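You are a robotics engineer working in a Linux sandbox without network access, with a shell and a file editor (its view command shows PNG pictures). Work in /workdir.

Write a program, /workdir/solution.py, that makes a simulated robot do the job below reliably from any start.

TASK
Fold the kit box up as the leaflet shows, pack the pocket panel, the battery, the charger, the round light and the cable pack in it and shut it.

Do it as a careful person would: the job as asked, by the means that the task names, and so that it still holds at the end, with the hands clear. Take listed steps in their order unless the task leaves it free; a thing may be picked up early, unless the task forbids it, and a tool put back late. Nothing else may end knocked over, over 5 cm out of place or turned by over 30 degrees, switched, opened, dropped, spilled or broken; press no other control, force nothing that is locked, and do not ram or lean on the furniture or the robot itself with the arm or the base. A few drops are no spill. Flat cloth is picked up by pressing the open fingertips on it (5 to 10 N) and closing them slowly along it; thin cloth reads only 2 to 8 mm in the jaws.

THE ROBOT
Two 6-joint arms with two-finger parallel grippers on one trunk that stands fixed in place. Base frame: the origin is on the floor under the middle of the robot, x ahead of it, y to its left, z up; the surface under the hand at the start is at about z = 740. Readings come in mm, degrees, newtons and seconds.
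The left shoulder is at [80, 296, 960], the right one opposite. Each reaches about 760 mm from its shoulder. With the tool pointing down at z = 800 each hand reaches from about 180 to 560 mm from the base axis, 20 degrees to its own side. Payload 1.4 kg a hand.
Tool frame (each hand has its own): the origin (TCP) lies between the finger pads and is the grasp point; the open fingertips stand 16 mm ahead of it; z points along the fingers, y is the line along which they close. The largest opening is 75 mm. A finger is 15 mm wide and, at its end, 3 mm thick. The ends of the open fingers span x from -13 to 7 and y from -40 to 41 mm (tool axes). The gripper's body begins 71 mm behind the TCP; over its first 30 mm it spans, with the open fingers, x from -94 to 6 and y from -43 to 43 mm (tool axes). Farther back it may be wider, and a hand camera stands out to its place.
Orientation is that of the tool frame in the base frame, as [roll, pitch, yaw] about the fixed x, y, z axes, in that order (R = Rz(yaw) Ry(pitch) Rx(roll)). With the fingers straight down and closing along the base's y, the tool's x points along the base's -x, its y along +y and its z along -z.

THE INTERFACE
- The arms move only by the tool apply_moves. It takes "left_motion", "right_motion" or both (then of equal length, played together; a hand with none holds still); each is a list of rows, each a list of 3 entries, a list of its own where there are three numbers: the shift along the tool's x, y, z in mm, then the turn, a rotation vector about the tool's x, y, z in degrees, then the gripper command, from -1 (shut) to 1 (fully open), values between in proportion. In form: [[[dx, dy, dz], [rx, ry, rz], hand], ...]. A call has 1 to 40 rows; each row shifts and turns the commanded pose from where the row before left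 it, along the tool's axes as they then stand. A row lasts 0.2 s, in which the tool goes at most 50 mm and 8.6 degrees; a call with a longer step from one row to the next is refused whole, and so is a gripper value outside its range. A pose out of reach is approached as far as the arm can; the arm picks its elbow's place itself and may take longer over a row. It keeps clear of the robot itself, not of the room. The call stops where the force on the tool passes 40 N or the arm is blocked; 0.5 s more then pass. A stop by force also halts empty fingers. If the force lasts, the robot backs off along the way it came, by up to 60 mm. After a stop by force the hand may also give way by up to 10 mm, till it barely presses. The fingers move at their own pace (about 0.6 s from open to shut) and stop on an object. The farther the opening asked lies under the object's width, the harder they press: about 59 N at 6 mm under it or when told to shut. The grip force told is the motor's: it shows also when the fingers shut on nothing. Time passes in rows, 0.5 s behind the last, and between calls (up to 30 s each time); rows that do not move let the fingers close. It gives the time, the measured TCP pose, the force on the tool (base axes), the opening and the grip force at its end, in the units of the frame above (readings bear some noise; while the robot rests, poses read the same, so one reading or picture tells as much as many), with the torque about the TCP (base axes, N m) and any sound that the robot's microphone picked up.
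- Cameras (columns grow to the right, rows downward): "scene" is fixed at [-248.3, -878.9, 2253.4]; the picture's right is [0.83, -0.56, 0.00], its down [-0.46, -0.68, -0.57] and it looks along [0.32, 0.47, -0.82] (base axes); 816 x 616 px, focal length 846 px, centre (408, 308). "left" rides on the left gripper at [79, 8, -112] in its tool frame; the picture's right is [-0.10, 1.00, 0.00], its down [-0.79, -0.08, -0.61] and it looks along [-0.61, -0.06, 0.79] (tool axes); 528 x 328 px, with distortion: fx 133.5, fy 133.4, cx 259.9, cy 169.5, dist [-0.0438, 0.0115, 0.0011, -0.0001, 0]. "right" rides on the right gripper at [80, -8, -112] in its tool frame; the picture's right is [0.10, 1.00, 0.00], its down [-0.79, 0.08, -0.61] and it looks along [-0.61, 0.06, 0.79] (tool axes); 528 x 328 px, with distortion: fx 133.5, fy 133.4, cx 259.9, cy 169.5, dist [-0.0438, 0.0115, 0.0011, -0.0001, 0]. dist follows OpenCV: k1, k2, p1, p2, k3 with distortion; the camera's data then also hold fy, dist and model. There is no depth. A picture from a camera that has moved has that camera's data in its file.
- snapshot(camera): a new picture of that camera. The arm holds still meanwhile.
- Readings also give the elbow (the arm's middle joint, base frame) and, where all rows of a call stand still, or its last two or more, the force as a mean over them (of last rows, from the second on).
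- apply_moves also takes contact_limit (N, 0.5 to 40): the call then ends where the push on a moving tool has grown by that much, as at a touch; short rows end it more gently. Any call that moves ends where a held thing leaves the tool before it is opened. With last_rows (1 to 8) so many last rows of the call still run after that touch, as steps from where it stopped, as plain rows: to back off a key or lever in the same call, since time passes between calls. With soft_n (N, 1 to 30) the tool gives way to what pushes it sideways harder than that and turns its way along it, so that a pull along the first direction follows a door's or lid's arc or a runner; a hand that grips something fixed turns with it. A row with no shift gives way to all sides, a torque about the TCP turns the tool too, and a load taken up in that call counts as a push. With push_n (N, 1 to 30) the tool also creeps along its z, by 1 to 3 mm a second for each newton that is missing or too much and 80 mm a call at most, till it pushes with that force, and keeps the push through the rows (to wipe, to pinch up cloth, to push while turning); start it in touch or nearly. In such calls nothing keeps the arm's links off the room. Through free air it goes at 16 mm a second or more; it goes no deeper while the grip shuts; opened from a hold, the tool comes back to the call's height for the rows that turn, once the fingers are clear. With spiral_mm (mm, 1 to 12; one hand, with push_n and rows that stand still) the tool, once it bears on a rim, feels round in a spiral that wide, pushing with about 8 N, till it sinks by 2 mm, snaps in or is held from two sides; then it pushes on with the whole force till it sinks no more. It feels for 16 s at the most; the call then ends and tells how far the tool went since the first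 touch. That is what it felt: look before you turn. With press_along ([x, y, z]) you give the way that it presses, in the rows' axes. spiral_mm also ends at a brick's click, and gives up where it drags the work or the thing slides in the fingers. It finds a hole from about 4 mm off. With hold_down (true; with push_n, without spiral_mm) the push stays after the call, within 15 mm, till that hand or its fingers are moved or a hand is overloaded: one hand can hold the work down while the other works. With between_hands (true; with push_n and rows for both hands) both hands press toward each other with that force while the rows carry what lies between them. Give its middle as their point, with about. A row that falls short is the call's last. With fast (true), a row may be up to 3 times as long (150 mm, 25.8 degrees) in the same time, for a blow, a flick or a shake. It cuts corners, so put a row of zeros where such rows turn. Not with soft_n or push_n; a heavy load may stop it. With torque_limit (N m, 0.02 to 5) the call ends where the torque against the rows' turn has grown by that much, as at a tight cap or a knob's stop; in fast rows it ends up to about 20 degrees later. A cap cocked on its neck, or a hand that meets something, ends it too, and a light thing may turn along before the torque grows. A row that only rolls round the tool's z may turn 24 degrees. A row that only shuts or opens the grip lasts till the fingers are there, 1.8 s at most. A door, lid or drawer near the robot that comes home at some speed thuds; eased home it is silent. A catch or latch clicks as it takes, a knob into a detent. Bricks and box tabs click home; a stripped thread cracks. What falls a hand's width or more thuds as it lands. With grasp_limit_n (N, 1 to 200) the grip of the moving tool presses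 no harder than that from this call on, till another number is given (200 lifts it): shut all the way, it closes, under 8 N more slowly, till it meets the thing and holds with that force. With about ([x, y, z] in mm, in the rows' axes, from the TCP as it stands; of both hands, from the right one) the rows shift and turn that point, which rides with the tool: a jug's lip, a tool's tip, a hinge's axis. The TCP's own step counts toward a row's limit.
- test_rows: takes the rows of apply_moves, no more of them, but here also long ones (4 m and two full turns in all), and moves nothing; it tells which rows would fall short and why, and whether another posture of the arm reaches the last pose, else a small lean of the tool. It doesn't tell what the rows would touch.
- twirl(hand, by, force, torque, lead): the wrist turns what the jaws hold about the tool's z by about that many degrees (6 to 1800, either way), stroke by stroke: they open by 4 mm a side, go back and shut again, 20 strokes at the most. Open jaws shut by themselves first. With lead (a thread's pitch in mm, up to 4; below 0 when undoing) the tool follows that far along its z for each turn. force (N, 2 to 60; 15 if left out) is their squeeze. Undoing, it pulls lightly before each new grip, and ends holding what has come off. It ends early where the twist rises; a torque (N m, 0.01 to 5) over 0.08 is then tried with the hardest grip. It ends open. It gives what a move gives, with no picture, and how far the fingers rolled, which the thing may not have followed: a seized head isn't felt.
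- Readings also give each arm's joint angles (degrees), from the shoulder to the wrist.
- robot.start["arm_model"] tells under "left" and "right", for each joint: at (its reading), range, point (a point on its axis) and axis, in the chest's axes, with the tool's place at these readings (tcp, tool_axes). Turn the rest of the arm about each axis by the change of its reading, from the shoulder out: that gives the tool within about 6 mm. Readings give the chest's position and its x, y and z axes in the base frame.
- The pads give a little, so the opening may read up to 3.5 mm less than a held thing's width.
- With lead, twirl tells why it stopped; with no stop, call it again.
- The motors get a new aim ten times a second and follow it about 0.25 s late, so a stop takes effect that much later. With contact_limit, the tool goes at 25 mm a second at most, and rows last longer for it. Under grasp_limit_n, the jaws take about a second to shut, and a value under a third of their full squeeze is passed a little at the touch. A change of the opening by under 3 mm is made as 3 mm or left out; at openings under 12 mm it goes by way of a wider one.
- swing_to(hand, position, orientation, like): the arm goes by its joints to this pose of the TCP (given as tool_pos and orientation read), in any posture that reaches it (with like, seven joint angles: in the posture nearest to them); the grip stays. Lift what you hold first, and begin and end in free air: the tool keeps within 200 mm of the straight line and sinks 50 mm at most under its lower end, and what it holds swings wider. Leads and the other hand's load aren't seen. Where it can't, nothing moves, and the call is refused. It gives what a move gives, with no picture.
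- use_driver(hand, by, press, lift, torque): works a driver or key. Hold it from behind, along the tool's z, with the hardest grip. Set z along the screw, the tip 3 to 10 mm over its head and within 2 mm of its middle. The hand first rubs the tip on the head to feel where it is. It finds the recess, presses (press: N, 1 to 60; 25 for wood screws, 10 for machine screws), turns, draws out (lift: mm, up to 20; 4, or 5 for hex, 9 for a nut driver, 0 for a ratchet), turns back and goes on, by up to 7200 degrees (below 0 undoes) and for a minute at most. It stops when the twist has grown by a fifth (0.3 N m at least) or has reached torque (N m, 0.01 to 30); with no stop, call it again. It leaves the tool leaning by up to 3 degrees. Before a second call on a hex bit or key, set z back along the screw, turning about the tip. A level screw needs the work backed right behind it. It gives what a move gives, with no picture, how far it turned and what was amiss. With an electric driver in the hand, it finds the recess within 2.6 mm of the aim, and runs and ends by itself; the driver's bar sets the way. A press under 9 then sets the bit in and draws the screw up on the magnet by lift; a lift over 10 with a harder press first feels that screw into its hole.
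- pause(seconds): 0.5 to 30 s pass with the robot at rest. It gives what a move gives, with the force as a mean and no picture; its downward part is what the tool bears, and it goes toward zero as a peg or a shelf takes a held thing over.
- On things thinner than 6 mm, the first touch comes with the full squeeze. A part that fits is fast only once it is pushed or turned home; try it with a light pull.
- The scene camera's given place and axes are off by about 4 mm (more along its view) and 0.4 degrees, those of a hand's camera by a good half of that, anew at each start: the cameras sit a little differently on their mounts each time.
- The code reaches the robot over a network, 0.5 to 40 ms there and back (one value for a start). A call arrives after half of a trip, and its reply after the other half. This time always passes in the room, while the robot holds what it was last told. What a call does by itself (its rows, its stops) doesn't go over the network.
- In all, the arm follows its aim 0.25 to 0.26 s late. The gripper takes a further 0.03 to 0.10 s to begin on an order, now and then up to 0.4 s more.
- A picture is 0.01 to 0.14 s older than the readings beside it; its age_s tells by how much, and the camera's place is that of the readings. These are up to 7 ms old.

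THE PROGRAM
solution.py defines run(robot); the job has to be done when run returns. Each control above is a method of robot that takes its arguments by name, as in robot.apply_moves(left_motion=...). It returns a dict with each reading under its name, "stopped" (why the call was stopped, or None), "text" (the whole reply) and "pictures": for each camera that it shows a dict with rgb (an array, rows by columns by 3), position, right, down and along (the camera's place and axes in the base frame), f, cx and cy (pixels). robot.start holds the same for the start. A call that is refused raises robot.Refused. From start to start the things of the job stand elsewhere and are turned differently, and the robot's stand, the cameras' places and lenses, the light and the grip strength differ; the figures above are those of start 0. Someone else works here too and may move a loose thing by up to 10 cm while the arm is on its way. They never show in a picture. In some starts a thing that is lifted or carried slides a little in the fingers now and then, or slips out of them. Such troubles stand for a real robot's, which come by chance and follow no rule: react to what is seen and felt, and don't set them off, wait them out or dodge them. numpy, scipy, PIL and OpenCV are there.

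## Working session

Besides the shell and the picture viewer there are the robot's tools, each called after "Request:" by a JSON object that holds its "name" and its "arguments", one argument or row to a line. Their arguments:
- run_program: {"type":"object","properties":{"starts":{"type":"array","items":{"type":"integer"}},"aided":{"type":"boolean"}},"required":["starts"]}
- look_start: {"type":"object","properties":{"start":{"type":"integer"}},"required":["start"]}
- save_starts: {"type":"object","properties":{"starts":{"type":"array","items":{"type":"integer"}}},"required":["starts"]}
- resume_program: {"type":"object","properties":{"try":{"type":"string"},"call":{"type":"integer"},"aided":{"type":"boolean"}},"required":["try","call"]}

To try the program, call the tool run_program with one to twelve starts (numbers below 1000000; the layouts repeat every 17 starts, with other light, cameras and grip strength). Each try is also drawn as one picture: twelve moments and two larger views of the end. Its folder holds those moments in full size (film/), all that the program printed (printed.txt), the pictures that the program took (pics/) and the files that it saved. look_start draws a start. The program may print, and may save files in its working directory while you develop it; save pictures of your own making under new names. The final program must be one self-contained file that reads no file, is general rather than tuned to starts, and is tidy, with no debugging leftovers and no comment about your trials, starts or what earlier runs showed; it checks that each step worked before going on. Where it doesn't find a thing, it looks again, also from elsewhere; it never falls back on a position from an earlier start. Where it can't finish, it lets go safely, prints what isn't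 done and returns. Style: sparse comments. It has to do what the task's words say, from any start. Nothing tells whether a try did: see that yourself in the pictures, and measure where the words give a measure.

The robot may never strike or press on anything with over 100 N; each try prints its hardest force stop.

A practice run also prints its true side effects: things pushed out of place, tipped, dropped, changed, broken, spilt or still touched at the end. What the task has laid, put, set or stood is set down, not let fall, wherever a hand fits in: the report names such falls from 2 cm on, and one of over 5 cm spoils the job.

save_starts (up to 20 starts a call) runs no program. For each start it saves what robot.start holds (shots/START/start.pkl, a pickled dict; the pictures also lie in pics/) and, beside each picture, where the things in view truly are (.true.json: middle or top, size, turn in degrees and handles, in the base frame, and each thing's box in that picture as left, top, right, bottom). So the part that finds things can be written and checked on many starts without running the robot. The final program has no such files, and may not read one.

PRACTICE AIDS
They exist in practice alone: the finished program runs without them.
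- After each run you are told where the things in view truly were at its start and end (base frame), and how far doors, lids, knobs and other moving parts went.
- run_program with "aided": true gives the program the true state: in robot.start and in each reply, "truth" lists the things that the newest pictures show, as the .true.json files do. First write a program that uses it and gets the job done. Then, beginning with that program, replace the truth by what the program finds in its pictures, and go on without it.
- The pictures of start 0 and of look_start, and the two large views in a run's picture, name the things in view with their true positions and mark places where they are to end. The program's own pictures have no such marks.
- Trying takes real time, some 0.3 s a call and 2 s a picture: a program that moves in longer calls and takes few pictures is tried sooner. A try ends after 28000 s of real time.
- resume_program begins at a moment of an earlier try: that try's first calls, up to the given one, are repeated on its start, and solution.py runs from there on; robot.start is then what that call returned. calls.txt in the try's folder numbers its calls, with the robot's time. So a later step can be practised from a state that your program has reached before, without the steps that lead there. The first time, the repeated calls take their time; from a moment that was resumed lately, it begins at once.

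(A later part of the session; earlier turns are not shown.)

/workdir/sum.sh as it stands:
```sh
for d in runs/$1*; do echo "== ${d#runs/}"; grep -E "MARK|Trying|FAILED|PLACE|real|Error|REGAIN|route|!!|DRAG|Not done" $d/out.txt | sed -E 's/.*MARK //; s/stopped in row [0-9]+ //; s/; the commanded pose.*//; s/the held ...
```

Request:
{"name": "run_program", "arguments": {
  "starts": [120,121,122,123,124,127],
  "aided": true
}}

```text
start 120: the program ran to its end; ended at 973 s after 369 calls; force stops 0; side effects: none; picture: runs/079_start120/film.png
truly, at the start (base frame, mm): kit box middle [459.0, 45.0, 741.0], turned 162.0 degrees; pocket panel middle [685.0, -296.0, 748.0], turned -27.0 degrees; kit box inside top [459.0, 43.0, 743.0], turned 162.0 degrees; battery middle [478.0, -503.0, 749.0], turned 75.0 degrees; charger middle [672.0, 298.0, 749.0], turned 32.0 degrees; round light middle [517.0, 392.0, 749.0], turned 165.0 degrees; cable pack middle [565.0, 468.0, 749.0], turned 86.0 degrees; kit box right front ear middle [375.0, 197.0, 741.0], turned to -0.0 degrees (shut 90.0, open 0.0); kit box right side middle [338.0, 85.0, 741.0], turned to 0.0 degrees (shut 90.0, open 0.0); kit box front wall middle [497.0, 157.0, 741.0], turned to -0.0 degrees (shut 90.0, open 0.0); kit box wall top middle [506.0, 186.0, 741.0], turned to -0.0 degrees (shut 90.0, open 0.0); kit box inner wall middle [515.0, 213.0, 741.0], turned to -0.0 degrees (shut 90.0, open 0.0); kit box lid flap middle [352.0, -278.0, 741.0], turned to 0.0 degrees (shut 90.0, open 0.0); kit box right back ear middle [301.0, -26.0, 741.0], turned to 0.0 degrees (shut 90.0, open 0.0); kit box back wall middle [422.0, -67.0, 741.0], turned to -0.0 degrees (shut 90.0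, open 0.0); kit box left front ear middle [618.0, 116.0, 741.0], turned to -0.0 degrees (shut 90.0, open 0.0)
truly, at the end (base frame, mm): kit box middle [406.0, -28.0, 741.0], turned 180.0 degrees; kit box inside top [406.0, -29.0, 743.0], turned 180.0 degrees; kit box back wall middle [406.0, -120.0, 768.0], turned to 87.6 degrees (shut 90.0, open 0.0); kit box wall top middle [406.0, 61.0, 795.0], turned to 89.4 degrees (shut 90.0, open 0.0); kit box front wall middle [406.0, 64.0, 768.0], turned to 89.5 degrees (shut 90.0, open 0.0); kit box inner wall middle [406.0, 57.0, 769.0], turned to 89.8 degrees (shut 90.0, open 0.0); kit box lid flap middle [406.0, 52.0, 774.0], turned to 87.8 degrees (shut 90.0, open 0.0); kit box right lid wing middle [310.0, -31.0, 775.0], turned to 92.2 degrees (shut 90.0, open 0.0); kit box lid middle [406.0, -35.0, 795.0], turned to 91.9 degrees (shut 90.0, open 0.0); kit box right side middle [305.0, -28.0, 768.0], turned to 90.0 degrees (shut 90.0, open 0.0)
truly, parts that move: kit box right front ear turns from 90 (shut) to 0 (open) degrees: -0 at the start, -34.6 to 149.6 on the way, 89.6 at the end; kit box right side turns from 90 (shut) to 0 (open) degrees: 0 at the start, 0 to 148.5 on the way, 90 at the end; kit box front wall turns from 90 (shut) to 0 (open) degrees: -0 at the start, -0 to 90.6 on the way, 89.5 at the end; kit box wall top turns from 90 (shut) to 0 (open) degrees: -0 at the start, -0 to 98 on the way, 89.4 at the end; kit box inner wall turns from 90 (shut) to 0 (open) degrees: -0 at the start, -0 to 109.9 on the way, 89.8 at the end; kit box lid flap turns from 90 (shut) to 0 (open) degrees: 0 at the start, -14.4 to 113.6 on the way, 87.8 at the end; kit box right back ear turns from 90 (shut) to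 0 (open) degrees: 0 at the start, -34.6 to 159.9 on the way, 94.8 at the end; kit box back wall turns from 90 (shut) to 0 (open) degrees: -0 at the start, -1.3 to 90.6 on the way, 87.6 at the end

start 121: the program ran to its end; ended at 951 s after 382 calls; force stops 0; side effects: none; picture: runs/079_start121/film.png
truly, at the start (base frame, mm): kit box middle [449.0, 128.0, 741.0], turned -172.0 degrees; pocket panel middle [702.0, -287.0, 748.0], turned 114.0 degrees; kit box inside top [449.0, 126.0, 743.0], turned -172.0 degrees; battery middle [467.0, -313.0, 749.0], turned 8.0 degrees; charger middle [600.0, 473.0, 749.0], turned 151.0 degrees; round light middle [467.0, 512.0, 749.0], turned 149.0 degrees; cable pack middle [373.0, 399.0, 749.0], turned -176.0 degrees; kit box right back ear middle [337.0, -6.0, 741.0], turned to 0.0 degrees (shut 90.0, open 0.0); kit box right lid wing middle [363.0, -121.0, 741.0], turned to 0.0 degrees (shut 90.0, open 0.0); kit box right side middle [322.0, 111.0, 741.0], turned to 0.0 degrees (shut 90.0, open 0.0); kit box back wall middle [464.0, 11.0, 741.0], turned to -0.0 degrees (shut 90.0, open 0.0); kit box lid middle [480.0, -101.0, 741.0], turned to 0.0 degrees (shut 90.0, open 0.0); kit box right front ear middle [306.0, 227.0, 741.0], turned to -0.0 degrees (shut 90.0, open 0.0); kit box lid flap middle [494.0, -209.0, 741.0], turned to 0.0 degrees (shut 90.0, open 0.0); kit box left back ear middle [591.0, 29.0, 741.0], turned to 0.0 degrees (shut 90.0, open 0.0); kit box front wall middle [433.0, 245.0, 741.0], turned to -0.0 degrees (shut 90.0, open 0.0)
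truly, at the end (base frame, mm): kit box inside top [366.0, 10.0, 743.0], turned -164.0 degrees; kit box wall top middle [341.0, 96.0, 795.0], turned to 82.0 degrees (shut 90.0, open 0.0); kit box front wall middle [340.0, 100.0, 768.0], turned to 89.5 degrees (shut 90.0, open 0.0); kit box right back ear middle [321.0, -93.0, 768.0], turned to 90.4 degrees (shut 90.0, open 0.0); kit box inner wall middle [342.0, 93.0, 769.0], turned to 97.2 degrees (shut 90.0, open 0.0); kit box lid flap middle [343.0, 88.0, 770.0], turned to 86.9 degrees (shut 90.0, open 0.0); kit box back wall middle [392.0, -78.0, 768.0], turned to 87.7 degrees (shut 90.0, open 0.0); kit box right lid wing middle [275.0, -19.0, 773.0], turned to 92.4 degrees (shut 90.0, open 0.0); kit box right side middle [268.0, -17.0, 768.0], turned to 89.6 degrees (shut 90.0, open 0.0); kit box lid middle [368.0, 5.0, 793.0], turned to 92.9 degrees (shut 90.0, open 0.0); kit box left side middle [464.0, 40.0, 768.0], turned to 89.4 degrees (shut 90.0, open 0.0)
truly, parts that move: kit box right back ear turns from 90 (shut) to 0 (open) degrees: 0 at the start, -30.5 to 160.3 on the way, 90.4 at the end; kit box right lid wing turns from 90 (shut) to 0 (open) degrees: 0 at the start, 0 to 155.9 on the way, 92.4 at the end; kit box right side turns from 90 (shut) to 0 (open) degrees: 0 at the start, 0 to 147.5 on the way, 89.6 at the end; kit box back wall turns from 90 (shut) to 0 (open) degrees: -0 at the start, -2.9 to 90.6 on the way, 87.7 at the end; kit box lid turns from 90 (shut) to 0 (open) degrees: 0 at the start, -0.2 to 92.9 on the way, 92.9 at the end; kit box right front ear turns from 90 (shut) to 0 (open) degrees: -0 at the start, -14.3 to 149.2 on the way, 89.6 at the end; kit box lid flap turns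 from 90 (shut) to 0 (open) degrees: 0 at the start, -14.4 to 114.6 on the way, 86.9 at the end; kit box left back ear turns from 90 (shut) to 0 (open) degrees: 0 at the start, -12.4 to 159.4 on the way, 90.4 at the end

start 122: the program ran to its end; ended at 868 s after 321 calls; force stops 0; side effects: none; picture: runs/079_start122/film.png
truly, at the start (base frame, mm): kit box middle [418.0, 99.0, 741.0], turned 176.0 degrees; pocket panel middle [614.0, -240.0, 748.0], turned 37.0 degrees; kit box inside top [418.0, 97.0, 743.0], turned 176.0 degrees; battery middle [360.0, -354.0, 749.0], turned -117.0 degrees; charger middle [642.0, 182.0, 749.0], turned -112.0 degrees; round light middle [500.0, 467.0, 749.0], turned 55.0 degrees; cable pack middle [312.0, 369.0, 749.0], turned -174.0 degrees; kit box right front ear middle [298.0, 225.0, 741.0], turned to -0.0 degrees (shut 90.0, open 0.0); kit box wall top middle [428.0, 246.0, 741.0], turned to -0.0 degrees (shut 90.0, open 0.0); kit box front wall middle [426.0, 217.0, 741.0], turned to -0.0 degrees (shut 90.0, open 0.0); kit box inner wall middle [430.0, 276.0, 741.0], turned to -0.0 degrees (shut 90.0, open 0.0); kit box right side middle [290.0, 107.0, 741.0], turned to 0.0 degrees (shut 90.0, open 0.0); kit box lid flap middle [395.0, -240.0, 741.0], turned to 0.0 degrees (shut 90.0, open 0.0); kit box left front ear middle [554.0, 207.0, 741.0], turned to -0.0 degrees (shut 90.0, open 0.0); kit box right back ear middle [282.0, -10.0, 741.0], turned to 0.0 degrees (shut 90.0, open 0.0); kit box right lid wing middle [285.0, -128.0, 741.0], turned to 0.0 degrees (shut 90.0, open 0.0)
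truly, at the end (base frame, mm): kit box middle [395.0, 4.0, 741.0], turned -173.0 degrees; kit box inside top [395.0, 2.0, 743.0], turned -173.0 degrees; kit box wall top middle [384.0, 92.0, 795.0], turned to 88.1 degrees (shut 90.0, open 0.0); kit box front wall middle [383.0, 95.0, 768.0], turned to 89.5 degrees (shut 90.0, open 0.0); kit box inner wall middle [384.0, 88.0, 769.0], turned to 91.1 degrees (shut 90.0, open 0.0); kit box lid flap middle [385.0, 84.0, 772.0], turned to 87.2 degrees (shut 90.0, open 0.0); kit box right back ear middle [334.0, -92.0, 768.0], turned to 89.5 degrees (shut 90.0, open 0.0); kit box back wall middle [406.0, -88.0, 768.0], turned to 87.6 degrees (shut 90.0, open 0.0); kit box lid middle [396.0, -3.0, 794.0], turned to 92.5 degrees (shut 90.0, open 0.0); kit box right lid wing middle [300.0, -11.0, 773.0], turned to 92.1 degrees (shut 90.0, open 0.0)
truly, parts that move: kit box right front ear turns from 90 (shut) to 0 (open) degrees: -0 at the start, -27.9 to 149.8 on the way, 89.6 at the end; kit box wall top turns from 90 (shut) to 0 (open) degrees: -0 at the start, -0 to 98.1 on the way, 88.1 at the end; kit box front wall turns from 90 (shut) to 0 (open) degrees: -0 at the start, -0 to 90.5 on the way, 89.5 at the end; kit box inner wall turns from 90 (shut) to 0 (open) degrees: -0 at the start, -0 to 110.6 on the way, 91.1 at the end; kit box right side turns from 90 (shut) to 0 (open) degrees: 0 at the start, 0 to 146.4 on the way, 89.8 at the end; kit box lid flap turns from 90 (shut) to 0 (open) degrees: 0 at the start, -17.9 to 115 on the way, 87.2 at the end; kit box left front ear turns from 90 (shut) to 0 (open) degrees: -0 at the start, -30.8 to 149.6 on the way, 89.6 at the end; kit box right back ear turns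 from 90 (shut) to 0 (open) degrees: 0 at the start, -27.9 to 159.6 on the way, 89.5 at the end

start 123: the program ran to its end; ended at 1020 s after 372 calls; force stops 0; side effects: none; picture: runs/079_start123/film.png
truly, at the start (base frame, mm): kit box middle [428.0, -20.0, 741.0], turned -171.0 degrees; pocket panel middle [430.0, -478.0, 748.0], turned -140.0 degrees; kit box inside top [428.0, -21.0, 743.0], turned -171.0 degrees; battery middle [280.0, -438.0, 749.0], turned -90.0 degrees; charger middle [295.0, 359.0, 749.0], turned -55.0 degrees; round light middle [485.0, 368.0, 749.0], turned 6.0 degrees; cable pack middle [512.0, 265.0, 749.0], turned 176.0 degrees; kit box inner wall middle [401.0, 156.0, 741.0], turned to -0.0 degrees (shut 90.0, open 0.0); kit box wall top middle [406.0, 127.0, 741.0], turned to -0.0 degrees (shut 90.0, open 0.0); kit box front wall middle [410.0, 97.0, 741.0], turned to -0.0 degrees (shut 90.0, open 0.0); kit box right front ear middle [284.0, 78.0, 741.0], turned to -0.0 degrees (shut 90.0, open 0.0); kit box left front ear middle [537.0, 115.0, 741.0], turned to -0.0 degrees (shut 90.0, open 0.0); kit box right side middle [301.0, -39.0, 741.0], turned to 0.0 degrees (shut 90.0, open 0.0); kit box right back ear middle [319.0, -155.0, 741.0], turned to 0.0 degrees (shut 90.0, open 0.0); kit box left side middle [555.0, -1.0, 741.0], turned to 0.0 degrees (shut 90.0, open 0.0); kit box back wall middle [445.0, -137.0, 741.0], turned to -0.0 degrees (shut 90.0, open 0.0)
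truly, at the end (base frame, mm): kit box middle [357.0, 170.0, 741.0], turned -167.0 degrees; kit box inside top [358.0, 168.0, 743.0], turned -167.0 degrees; kit box wall top middle [338.0, 256.0, 795.0], turned to 85.9 degrees (shut 90.0, open 0.0); kit box front wall middle [337.0, 259.0, 768.0], turned to 89.5 degrees (shut 90.0, open 0.0); kit box lid flap middle [340.0, 249.0, 775.0], turned to 89.7 degrees (shut 90.0, open 0.0); kit box inner wall middle [339.0, 252.0, 769.0], turned to 93.3 degrees (shut 90.0, open 0.0); kit box lid middle [359.0, 164.0, 796.0], turned to 90.2 degrees (shut 90.0, open 0.0); kit box right lid wing middle [264.0, 147.0, 775.0], turned to 92.6 degrees (shut 90.0, open 0.0); kit box left side middle [457.0, 192.0, 768.0], turned to 89.1 degrees (shut 90.0, open 0.0); kit box right side middle [258.0, 147.0, 768.0], turned to 89.1 degrees (shut 90.0, open 0.0); kit box back wall middle [377.0, 80.0, 768.0], turned to 88.8 degrees (shut 90.0, open 0.0); kit box right back ear middle [305.0, 70.0, 768.0], turned to 93.9 degrees (shut 90.0, open 0.0)
truly, parts that move: kit box inner wall turns from 90 (shut) to 0 (open) degrees: -0 at the start, -0 to 110.9 on the way, 93.3 at the end; kit box wall top turns from 90 (shut) to 0 (open) degrees: -0 at the start, -0.2 to 98 on the way, 85.9 at the end; kit box front wall turns from 90 (shut) to 0 (open) degrees: -0 at the start, -0 to 90.5 on the way, 89.5 at the end; kit box right front ear turns from 90 (shut) to 0 (open) degrees: -0 at the start, -25.6 to 149.6 on the way, 89.6 at the end; kit box left front ear turns from 90 (shut) to 0 (open) degrees: -0 at the start, -28.5 to 148.9 on the way, 89.6 at the end; kit box right side turns from 90 (shut) to 0 (open) degrees: 0 at the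 start, 0 to 145.6 on the way, 89.1 at the end; kit box right back ear turns from 90 (shut) to 0 (open) degrees: 0 at the start, -25.6 to 159 on the way, 93.9 at the end; kit box left side turns from 90 (shut) to 0 (open) degrees: 0 at the start, 0 to 147.1 on the way, 89.1 at the end

start 124: the program ran to its end; ended at 1082 s after 396 calls; force stops 0; side effects: none; picture: runs/079_start124/film.png
truly, at the start (base frame, mm): kit box middle [312.0, -6.0, 741.0], turned -177.0 degrees; pocket panel middle [521.0, -407.0, 748.0], turned -94.0 degrees; kit box inside top [312.0, -8.0, 743.0], turned -177.0 degrees; battery middle [522.0, -518.0, 749.0], turned -165.0 degrees; charger middle [213.0, 313.0, 749.0], turned -4.0 degrees; round light middle [395.0, 323.0, 749.0], turned -27.0 degrees; cable pack middle [290.0, 366.0, 749.0], turned -3.0 degrees; kit box inner wall middle [303.0, 171.0, 741.0], turned to -0.0 degrees (shut 90.0, open 0.0); kit box wall top middle [305.0, 142.0, 741.0], turned to -0.0 degrees (shut 90.0, open 0.0); kit box front wall middle [306.0, 112.0, 741.0], turned to -0.0 degrees (shut 90.0, open 0.0); kit box left front ear middle [434.0, 117.0, 741.0], turned to -0.0 degrees (shut 90.0, open 0.0); kit box lid flap middle [328.0, -346.0, 741.0], turned to 0.0 degrees (shut 90.0, open 0.0); kit box right front ear middle [178.0, 105.0, 741.0], turned to -0.0 degrees (shut 90.0, open 0.0); kit box left side middle [440.0, 0.0, 741.0], turned to 0.0 degrees (shut 90.0, open 0.0); kit box right side middle [184.0, -12.0, 741.0], turned to 0.0 degrees (shut 90.0, open 0.0); kit box right lid wing middle [205.0, -246.0, 741.0], turned to 0.0 degrees (shut 90.0, open 0.0)
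truly, at the end (base frame, mm): kit box inside top [363.0, 26.0, 743.0], turned -180.0 degrees; kit box wall top middle [363.0, 116.0, 795.0], turned to 86.6 degrees (shut 90.0, open 0.0); kit box front wall middle [363.0, 119.0, 768.0], turned to 89.5 degrees (shut 90.0, open 0.0); kit box inner wall middle [363.0, 112.0, 769.0], turned to 92.6 degrees (shut 90.0, open 0.0); kit box lid flap middle [363.0, 108.0, 772.0], turned to 87.2 degrees (shut 90.0, open 0.0); kit box back wall middle [364.0, -65.0, 768.0], turned to 87.6 degrees (shut 90.0, open 0.0); kit box lid middle [363.0, 20.0, 794.0], turned to 92.6 degrees (shut 90.0, open 0.0); kit box right side middle [262.0, 27.0, 768.0], turned to 89.6 degrees (shut 90.0, open 0.0); kit box right lid wing middle [267.0, 23.0, 773.0], turned to 91.8 degrees (shut 90.0, open 0.0); leaflet middle [588.0, -87.0, 873.0], turned -91.0 degrees
truly, parts that move: kit box inner wall turns from 90 (shut) to 0 (open) degrees: -0 at the start, -0 to 109.7 on the way, 92.6 at the end; kit box wall top turns from 90 (shut) to 0 (open) degrees: -0 at the start, -0 to 98.1 on the way, 86.6 at the end; kit box front wall turns from 90 (shut) to 0 (open) degrees: -0 at the start, -6.3 to 90.5 on the way, 89.5 at the end; kit box left front ear turns from 90 (shut) to 0 (open) degrees: -0 at the start, -30.4 to 149.7 on the way, 89.6 at the end; kit box lid flap turns from 90 (shut) to 0 (open) degrees: 0 at the start, -15.8 to 114.5 on the way, 87.2 at the end; kit box right front ear turns from 90 (shut) to 0 (open) degrees: -0 at the start, -27.9 to 149.5 on the way, 89.6 at the end; kit box left side turns from 90 (shut) to 0 (open) degrees: 0 at the start, 0 to 147.5 on the way, 89 at the end; kit box right side turns from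 90 (shut) to 0 (open) degrees: 0 at the start, 0 to 146.6 on the way, 89.6 at the end

start 127: the program ran to its end; ended at 963 s after 393 calls; force stops 0; side effects: none; picture: runs/079_start127/film.png
truly, at the start (base frame, mm): kit box middle [371.0, 74.0, 741.0], turned 168.0 degrees; pocket panel middle [553.0, -254.0, 748.0], turned 26.0 degrees; kit box inside top [371.0, 72.0, 743.0], turned 168.0 degrees; battery middle [244.0, -333.0, 749.0], turned -162.0 degrees; charger middle [391.0, 332.0, 749.0], turned 163.0 degrees; round light middle [312.0, 352.0, 749.0], turned 153.0 degrees; cable pack middle [539.0, 414.0, 749.0], turned 32.0 degrees; kit box right front ear middle [271.0, 216.0, 741.0], turned to -0.0 degrees (shut 90.0, open 0.0); kit box lid flap middle [300.0, -258.0, 741.0], turned to 0.0 degrees (shut 90.0, open 0.0); kit box inner wall middle [409.0, 247.0, 741.0], turned to -0.0 degrees (shut 90.0, open 0.0); kit box wall top middle [403.0, 218.0, 741.0], turned to -0.0 degrees (shut 90.0, open 0.0); kit box front wall middle [396.0, 189.0, 741.0], turned to -0.0 degrees (shut 90.0, open 0.0); kit box right side middle [246.0, 101.0, 741.0], turned to 0.0 degrees (shut 90.0, open 0.0); kit box left lid wing middle [437.0, -181.0, 741.0], turned to 0.0 degrees (shut 90.0, open 0.0); kit box lid middle [322.0, -152.0, 741.0], turned to 0.0 degrees (shut 90.0, open 0.0); kit box left front ear middle [521.0, 161.0, 741.0], turned to -0.0 degrees (shut 90.0, open 0.0)
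truly, at the end (base frame, mm): kit box inside top [367.0, 0.0, 743.0], turned -177.0 degrees; kit box wall top middle [363.0, 91.0, 795.0], turned to 88.2 degrees (shut 90.0, open 0.0); kit box right back ear middle [298.0, -89.0, 768.0], turned to 89.6 degrees (shut 90.0, open 0.0); kit box front wall middle [363.0, 94.0, 768.0], turned to 89.5 degrees (shut 90.0, open 0.0); kit box back wall middle [371.0, -91.0, 768.0], turned to 87.6 degrees (shut 90.0, open 0.0); kit box inner wall middle [363.0, 87.0, 769.0], turned to 91.1 degrees (shut 90.0, open 0.0); kit box lid flap middle [364.0, 82.0, 774.0], turned to 87.8 degrees (shut 90.0, open 0.0); kit box lid middle [367.0, -5.0, 795.0], turned to 91.8 degrees (shut 90.0, open 0.0); kit box right lid wing middle [270.0, -6.0, 775.0], turned to 88.7 degrees (shut 90.0, open 0.0)
truly, parts that move: kit box right front ear turns from 90 (shut) to 0 (open) degrees: -0 at the start, -23.3 to 149.7 on the way, 89.6 at the end; kit box lid flap turns from 90 (shut) to 0 (open) degrees: 0 at the start, -20.6 to 115 on the way, 87.8 at the end; kit box inner wall turns from 90 (shut) to 0 (open) degrees: -0 at the start, -0 to 109.9 on the way, 91.1 at the end; kit box wall top turns from 90 (shut) to 0 (open) degrees: -0 at the start, -0.3 to 98 on the way, 88.2 at the end; kit box front wall turns from 90 (shut) to 0 (open) degrees: -0 at the start, -0.1 to 90.5 on the way, 89.5 at the end; kit box right side turns from 90 (shut) to 0 (open) degrees: 0 at the start, 0 to 144.7 on the way, 89.1 at the end; kit box left lid wing turns from 90 (shut) to 0 (open) degrees: 0 at the start, 0 to 155.6 on the way, 92.2 at the end; kit box lid turns from 90 (shut) to 0 (open) degrees: 0 at the start, -0.1 to 91.8 on the way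, 91.8 at the end
```

```bash
cd /workdir; sh sum.sh 079 1200
```

```text
== 079_start120
cal 20;TRY the finger slipped over the edge.;side- 56;PLACE 2 [390 170 -8];side+ 87;fear+ 98;fear- 109;bear+ 120;bear- 131;!! 148 (left hand): LOST;front 155;TRY the finger slipped over the edge.;TRY the finger slipped over the edge.;flap 192;PLACE 4 [390 130 -8];back 213;PLACE 1 [460 210 -24];REGAIN [0, 227] [131, 275] [462 208 -24] [('lid', 0)];wing+ 233;wing- 244;PLACE 3 [404 -30 0];flap 264;DRAG right 11.3 [-120] [ 0 0 16] 55;pocket panel 268;route 22.8 [514 108 -5] [50 50 0];pocket panel 270;DRAG right 36.2 [-69.3 -40 0 ] [ 16] 35;pocket panel 274;DRAG right 2.8 [-103.9 -60 0 ] [ 16] 25;pocket panel 278;route 25.2 [517 108 -6] [ 0 50 0];pocket panel 291;battery 304;DRAG left 5.0 [-120] [ 0 0 18] 25;charger 308;charger 321;round light 334;cable pack 347;lid 369;real 1625 cpu 349;

== 079_start121
cal 20;PLACE 1 [418 70 32];side+ 51;TRY the finger slipped over the edge.;side- 87;fear+ 98;fear- 109;fear- 120;bear- 131;PLACE 5 [460 210 -24];PLACE 3 [390 70 -8];bear+ 160;front 183;TRY the finger slipped over the edge.;TRY the finger slipped over the edge.;flap 224;back 236;PLACE 1 [460 210 -24];wing+ 256;wing- 267;PLACE 5 [362 10 16];flap 287;DRAG right 6.1 [-103.9 -60 0 ] [ 16] 35;pocket panel 291;pocket panel 304;battery 317;DRAG left 3.2 [-103.9 -60 0 ] [ 18] 15;charger 321;charger 334;round light 347;cable pack 360;lid 382;real 1648 cpu 326;

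== 079_start122
cal 20;side+ 42;side- 64;fear+ 75;fear- 86;bear- 97;PLACE 3 [404 150 -16];bear+ 117;!! 134 (left hand): LOST;front 141;flap 154;PLACE 5 [418 90 -24];back 175;wing+ 186;PLACE 4 [460 130 -32];REGAIN [82, 172] [74, 191] [460 126 -32] [('back', 45), ('lid', -5)];wing- 206;PLACE 5 [390 10 8];flap 226;DRAG right 33.6 [-40 -69.3 0 ] [ 16] 25;pocket panel 230;DRAG right 2.9 [-40 -69.3 0 ] [ 16] 15;pocket panel 234;pocket panel 247;battery 260;charger 273;round light 286;cable pack 299;lid 321;real 1690 cpu 431;

== 079_start123
cal 20;TRY the finger slipped over the edge.;side- 56;PLACE 2 [362 70 0];side+ 87;fear+ 98;bear+ 109;PLACE 3 [362 90 -8];fear- 129;bear- 140;!! 157 (left hand): LOST;front 168;flap 181;back 193;PLACE 1 [404 150 -16];REGAIN [114, 142] [111, 158] [402 147 -17] [('back', 46), ('lid', -6)];wing+ 213;PLACE 9 [460 110 -32];PLACE 10 [460 130 -24];wing- 242;PLACE 5 [376 70 16];flap 262;pocket panel 275;battery 288;charger 301;round light 314;cable pack 327;REGAIN [142, 102] [161, 99] [374 108 13] [('lid', 15)];REGAIN [43, 0] [130, 61] [364 147 14] [('back', 97), ('lid', -7)];route 63.5 [ 97 59 -15] [0 9 0];REGAIN [149, 0, 196] [170, 19, 381] [365 150 14] [('back', 41), ('lid', 5)];lid 350;lid 372;real 1913 cpu 447;

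== 079_start124
cal 20;TRY the finger slipped over the edge.;side+ 54;PLACE 10 [362 50 -8];PLACE 12 [362 70 -8];TRY the finger slipped over the edge.;TRY the finger slipped over the edge.;PLACE 13 [362 50 -8];side- 129;fear- 140;bear+ 151;fear+ 162;bear- 173;bear- 184;front 207;flap 220;flap 233;back 245;PLACE 7 [390 190 -16];REGAIN [71, 173] [70, 199] [391 186 -16] [('back', 47), ('lid', -8)];wing- 265;PLACE 3 [390 190 -24];wing+ 285;PLACE 6 [362 30 0];flap 305;pocket panel 318;battery 331;DRAG left 3.1 [103.9 -60 0 ] [ 18] 15;charger 335;charger 348;round light 361;cable pack 374;lid 396;real 2095 cpu 596;

== 079_start127
cal 20;TRY the finger slipped over the edge.;TRY the finger slipped over the edge.;side+ 70;side- 92;fear+ 103;fear- 114;bear+ 125;bear- 136;front 159;flap 172;back 184;PLACE 1 [418 130 -24];wing+ 204;wing- 215;PLACE 4 [362 10 16];flap 235;DRAG right 1.2 [ -60 -103.9 0 ] [ 16] 0;pocket panel 239;REGAIN [0, 0] [131, 112] [368 2 2] [];pocket panel 255;!! 260 (right hand): LOST;TRY an arm was held up on its way.;battery 287;battery 289;!! 293 (right hand): LOST;TRY a hand was held up.;battery 319;battery 332;charger 345;round light 358;cable pack 371;lid 393;real 1753 cpu 390;
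```

```bash
cd /workdir && ls && wc -l src/* && cp -r src tmp/src_079 && cat src/fold.py
```

```text
build.py
dry.sh
exp
mk.py
mont.py
pics
runs
sh2.sh
sh3.sh
shots
show.sh
solution.py
src
start0
sum.sh
tmp
    30 src/base0.py
    96 src/box.py
   167 src/ctl.py
    54 src/dev.py
   282 src/est.py
   165 src/fold.py
     6 src/head.txt
   188 src/job.py
   141 src/kin.py
    34 src/logr.py
   134 src/move.py
   157 src/pack.py
   164 src/plan.py
   179 src/see.py
   110 src/top.py
   322 src/ways.py
  2229 total


class Folder(Mover):
    def push_edge(self, way, *stations, step=8.0):
        miss = self.work(*stations, step=step)
        self.note('edge', miss)  # DEV
        if miss @ way.out < -12:
            raise Failed('the finger slipped over the edge')

    def pry(self, way):
        """Work a flat panel's edge off the table by friction, in two strokes, until the fingertip fits under it."""
        finger = way.finger
        way.floor = self.work(*map(way.above, (12, 4, 0)), finger(0, 3, 0, -8), step=14)[2]
        self.note('down', round(way.floor, 1))  # DEV
        if way.floor < -2:
            way.floor += self.work(finger(0, 3, 0, -8))[2]
            self.note('down', round(way.floor, 1))  # DEV
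        for most, rest in ((16, 0.4 * way.SEAT + 0.5), (28, way.SEAT)):
            biting = [finger(0, 3, 0, -9)] * 2 + [finger(0, 0, 10, -down) for down in (9, 6, 3, 1)]
            self.push_edge(way, *biting, *[way.pry(angle, way.BITE) for angle in (2, 5, 8, 12, 16, 22, 28) if angle <= most])
            self.work(way.pry(0.7 * most, 8), finger(rest + 2, 0, 6), finger(rest, 0, 1), *[finger(rest, 5)] * 2)
            self.note('seat', self.lm)  # DEV
        self.work(finger(way.SEAT, 4, overlap=way.OVERLAP))
        self.note('rel')  # DEV

    def lift_edge(self, way):
        """Get the outer finger under a panel's edge and raise it half-way."""
        for crease, angle in way.bent.items():
            self.world.expect(crease, angle, 10)
        if way.now:
            self.work(way.above(10), way.finger(0.75 * way.now, 6), way.finger(0.9 * way.now, 6, overlap=way.OVERLAP))
        else:
            self.pry(way)
        first = way.now or way.SEAT
        self.push_edge(way, *map(way.bend, [first, first] + [angle for angle in (15, 22, 30, 45) if angle > first]), step=6)

    def fold_side(self, way):
        """Raise a side, and bend it so far over that it springs back to upright."""
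        most, seconds = OVERFOLD[way.name[:4]]
        self.lift_edge(way)
        miss = self.work(*[way.bend(angle) for angle in (*np.linspace(max(55, way.now + 10), most - 12, 8), most)], step=10)
        self.note('over', miss)  # DEV
        station = way.bend(most)
        for _ in range(round(seconds / 1.5)):
            ahead = miss @ unit(station.force)
            station = station.but(force=unit(station.force) * np.clip(0.88 * np.linalg.norm(station.force) - 0.7 * ahead, 3, 14))
            miss = self.work(*[station] * 5)
            self.note('held', round(ahead, 1), station.force)  # DEV
        back = [way.bend(most - by) for by in (6, 14, 24, 38)]
        self.work(*[s.but(force=s.force * share) for s, share in zip(back, (0.4, 0.2, 0, 0))],
                  way.finger(set_after(most), -8, opening=55), way.finger(set_after(most) - 25, -2, opening=60), step=10)
        self.world.expect(way.name, set_after(most) + 2, 6)
        for ear in way.moving[1:]:
            self.world.expect(ear, EAR_SPLAY, 3)

    def turn_in(self, way):
        rest = set_after(way.last)
        miss = self.work(way.astride(20), way.astride(0), step=12, hold_force=12)
        self.note('astride', miss)  # DEV
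        if miss @ unit(way.up(way.now)) > 7:
            raise Failed('a finger came down on the card')
        self.work(*[way.grip(way.first, 0)] * 3, *[way.grip(a, 0) for a in np.linspace(way.first, way.last, 8)],
                  step=20, hold_force=14)
        self.note('turned', self.lm, self.arms.width(self.hand))  # DEV
        if self.arms.width(self.hand) < 0.8:
            raise Failed('the card is not between the fingers')
        self.arms.wait(OVERFOLD[way.name[:4]][1])
        self.work(*[way.grip(a, 0) for a in np.linspace(way.last, rest, 4)[1:]], *map(way.released, (0, 0, 0, 30)),
                  step=20, hold_force=12)
        self.world.expect(way.name, rest, 5)

    def fold_front(self, way):
        """Raise the front wall, roll the inner wall over the ears, and press its tabs into their slots."""
        front, bent = way.bent['front'], way.bent['top'] + way.bent['inner']
        if front < 25:
            self.lift_edge(way)
            self.work(*[way.bend(angle) for angle in (55, 65, 75, 85, 95, 105)], step=12)
            self.note('up', self.lm)  # DEV
            self.work(way.finger(90, -10, 0, 1.5, 0, 40), way.finger(70, -6, opening=60), way.finger(45, 0, opening=60),
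                      way.finger(45, 0, opening=60).raised(35), step=15)
            front, bent = 43, 12
        self.work(*way.behind(front, bent), step=15)
        self.note('behind')  # DEV
        for crease, angle in zip(way.CHAIN, (49, 48, 15)):
            self.world.expect(crease, angle, 15)
        self.work(*[way.roll(bent, 3.3, angle) for angle in np.linspace(front + 12, 90, 4)],
                  *map(way.roll, np.linspace(bent + 25, max(90, bent + 25), 4)), step=12)
        self.note('roll90', self.lm)  # DEV
        down = [way.roll(angle) for angle in (105, 120, 135, 148)]
        self.work(*[s.but(force=s.force * (1, 0, 1) - pull * EY) for s, pull in zip(down, (1, 2, 3, 3))], step=6)
        self.note('roll148', self.lm)  # DEV
        self.work(way.clasp(8, 28, -10), *[way.pinch(8)] * 6, step=4)
        self.note('squeezed')  # DEV
        self.seat_tabs(way)
        self.finished.add('front')
        for name in ('front', 'top', 'inner', 'side+', 'side-', 'fear+', 'fear-'):
            self.world.expect(name, 89.5, 0)

    def seat_tabs(self, way):
        """Stroke the inner wall down in a light grip, then press on its top, till the tabs have clicked."""
        self.arms.heard, top = '', Station((way.hinge[0], 85, 57 + way.floor), way.R, 0)
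        for _ in range(3):
            self.work(way.astride(15), *[way.astride(15)] * 2, step=15)
            self.work(*[way.pinch(15)] * 8, *[way.pinch(13, 24)] * 3, grasp_limit_n=8)
            self.note('stroked')  # DEV
            self.work(*[way.astride(10)] * 3, way.astride(72), *[top.raised(15)] * 2, top.raised(3), top,
                      *[top.but(force=-22 * EZ)] * 3, top, top.raised(15), step=15, hold_force=20, grasp_limit_n=200)
            self.note('pressed')  # DEV
            if 'click' in self.arms.heard:
                return
            self.work(*[way.astride(72)] * 3)
        raise Failed('the tabs did not click into their slots')

    def lift_lip(self, way):
        self.world.expect(way.name, 12, 6)
        self.pry(way)

    def fold_back(self, way):
        """Bring the back wall upright; left alone, it sinks back half-way with the lid."""
        self.lift_edge(way)
        self.work(*map(way.bend, np.linspace(max(60, way.now + 10), 104, 4)), step=15)
        self.note('100', self.lm)  # DEV
        self.arms.wait(8)
        self.work(*[way.bend(angle).but(force=0 * EZ) for angle in (85, 70, 55)], way.leave(50, 10), way.leave(45, 20),
                  step=15)
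        self.world.expect('back', 40, 5)
        self.world.expect('lid', 5, 5)

    def fold_lid(self, way):
        """Push the lid over till its wings are between the walls, tuck its flap in and press it level."""
        pusher, tucker, box = self.hand, OTHER[self.hand], self.world.box()
        tucks = [Tuck(*tuck) for tuck in product((-30, 0, 30), (-1, 1), (0, -15, 15, -30, 30))]
        costs = hardship(self.world, tucker, stack([stack(tuck.sketch()) for tuck in tucks]).within(box), self.leaflet)[0]
        tuck = tucks[np.argmin(costs.max(1) + [tuck.cost for tuck in tucks])]
        rising = [way.push(way.back + t * (90 - way.back), way.lid + t * 5, t * 4.5) for t in np.linspace(0, 1, 5)]
        miss = self.work(*rising, way.push(90, max(30, way.lid), 4.5), way.push(90, 50, 4), way.push(90, 50, 4, drag=-2), hold_force=18)
        self.note('50', miss)  # DEV
        if miss[2] > 4.5:
            for wing in ('wing+', 'wing-'):
                self.world.expect(wing, 84, 6)
                self.finished.discard(wing)
            raise Failed('a wing of the lid is caught on a wall')
        up, self.hold = self.hold.raised(8), None
        self.move({tucker: [up.raised(-8), up, up.but(place=up.place + 50 * box[:3, 1])]})
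        self.move({tucker: [tuck.push(90, 66, 60, gap=45).within(box)]}, 25)
        self.work(way.push(90, 66, 3.5))
        self.world.expect('back', 89, 2)
        self.world.expect('lid', 63, 5)
        self.world.loosen(4, 1)
        self.look([['lid']])
        lid, flap, box = self.world.fold('lid'), self.world.fold('flap'), self.world.box()
        self.move({tucker: [tuck.push(90, lid, flap, gap=12).within(box), tuck.push(90, lid, flap, 0.5).within(box)]}, 8)
        steps = ((89, 68, 80, 2.5, 3.5), (89, 68, 97, 4, 3.5), (88, 69, 113, 5.5, 3.5), (88, 74, 113, 5.5, 4),
                 (88, 79, 113, 5.5, 5), (88, 80, 95, 1, 4))
        self.move({tucker: [tuck.push(*step[:4]).within(box) for step in steps],
                   pusher: [way.push(90, lid, push, drag=force / 3).within(box) for _, lid, _, force, push in steps]}, 4)
        self.note('tucked', self.arms.miss(tucker), self.arms.miss(pusher))  # DEV
        free = tuck.push(88, 80, 90, gap=14)
        self.move({tucker: [free.within(box), free.raised(35).within(box)],
                   pusher: [way.push(89, 81, 6).within(box), way.push(89, 82, 6).within(box)]})
        self.move({tucker: [s.within(box) for s in (tuck.press(45), tuck.press(25, 1), tuck.press(0, 2))]}, 8)
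        self.note('pressed', self.arms.miss(tucker))  # DEV
        self.move({tucker: [tuck.press(45).within(box)], pusher: [way.push(89, 82, gap=30).within(box)]})
        for name, angle, spread in (('back', 88, 2), ('lid', 92, 4), ('flap', 88, 3)):
            self.world.expect(name, angle, spread)
```

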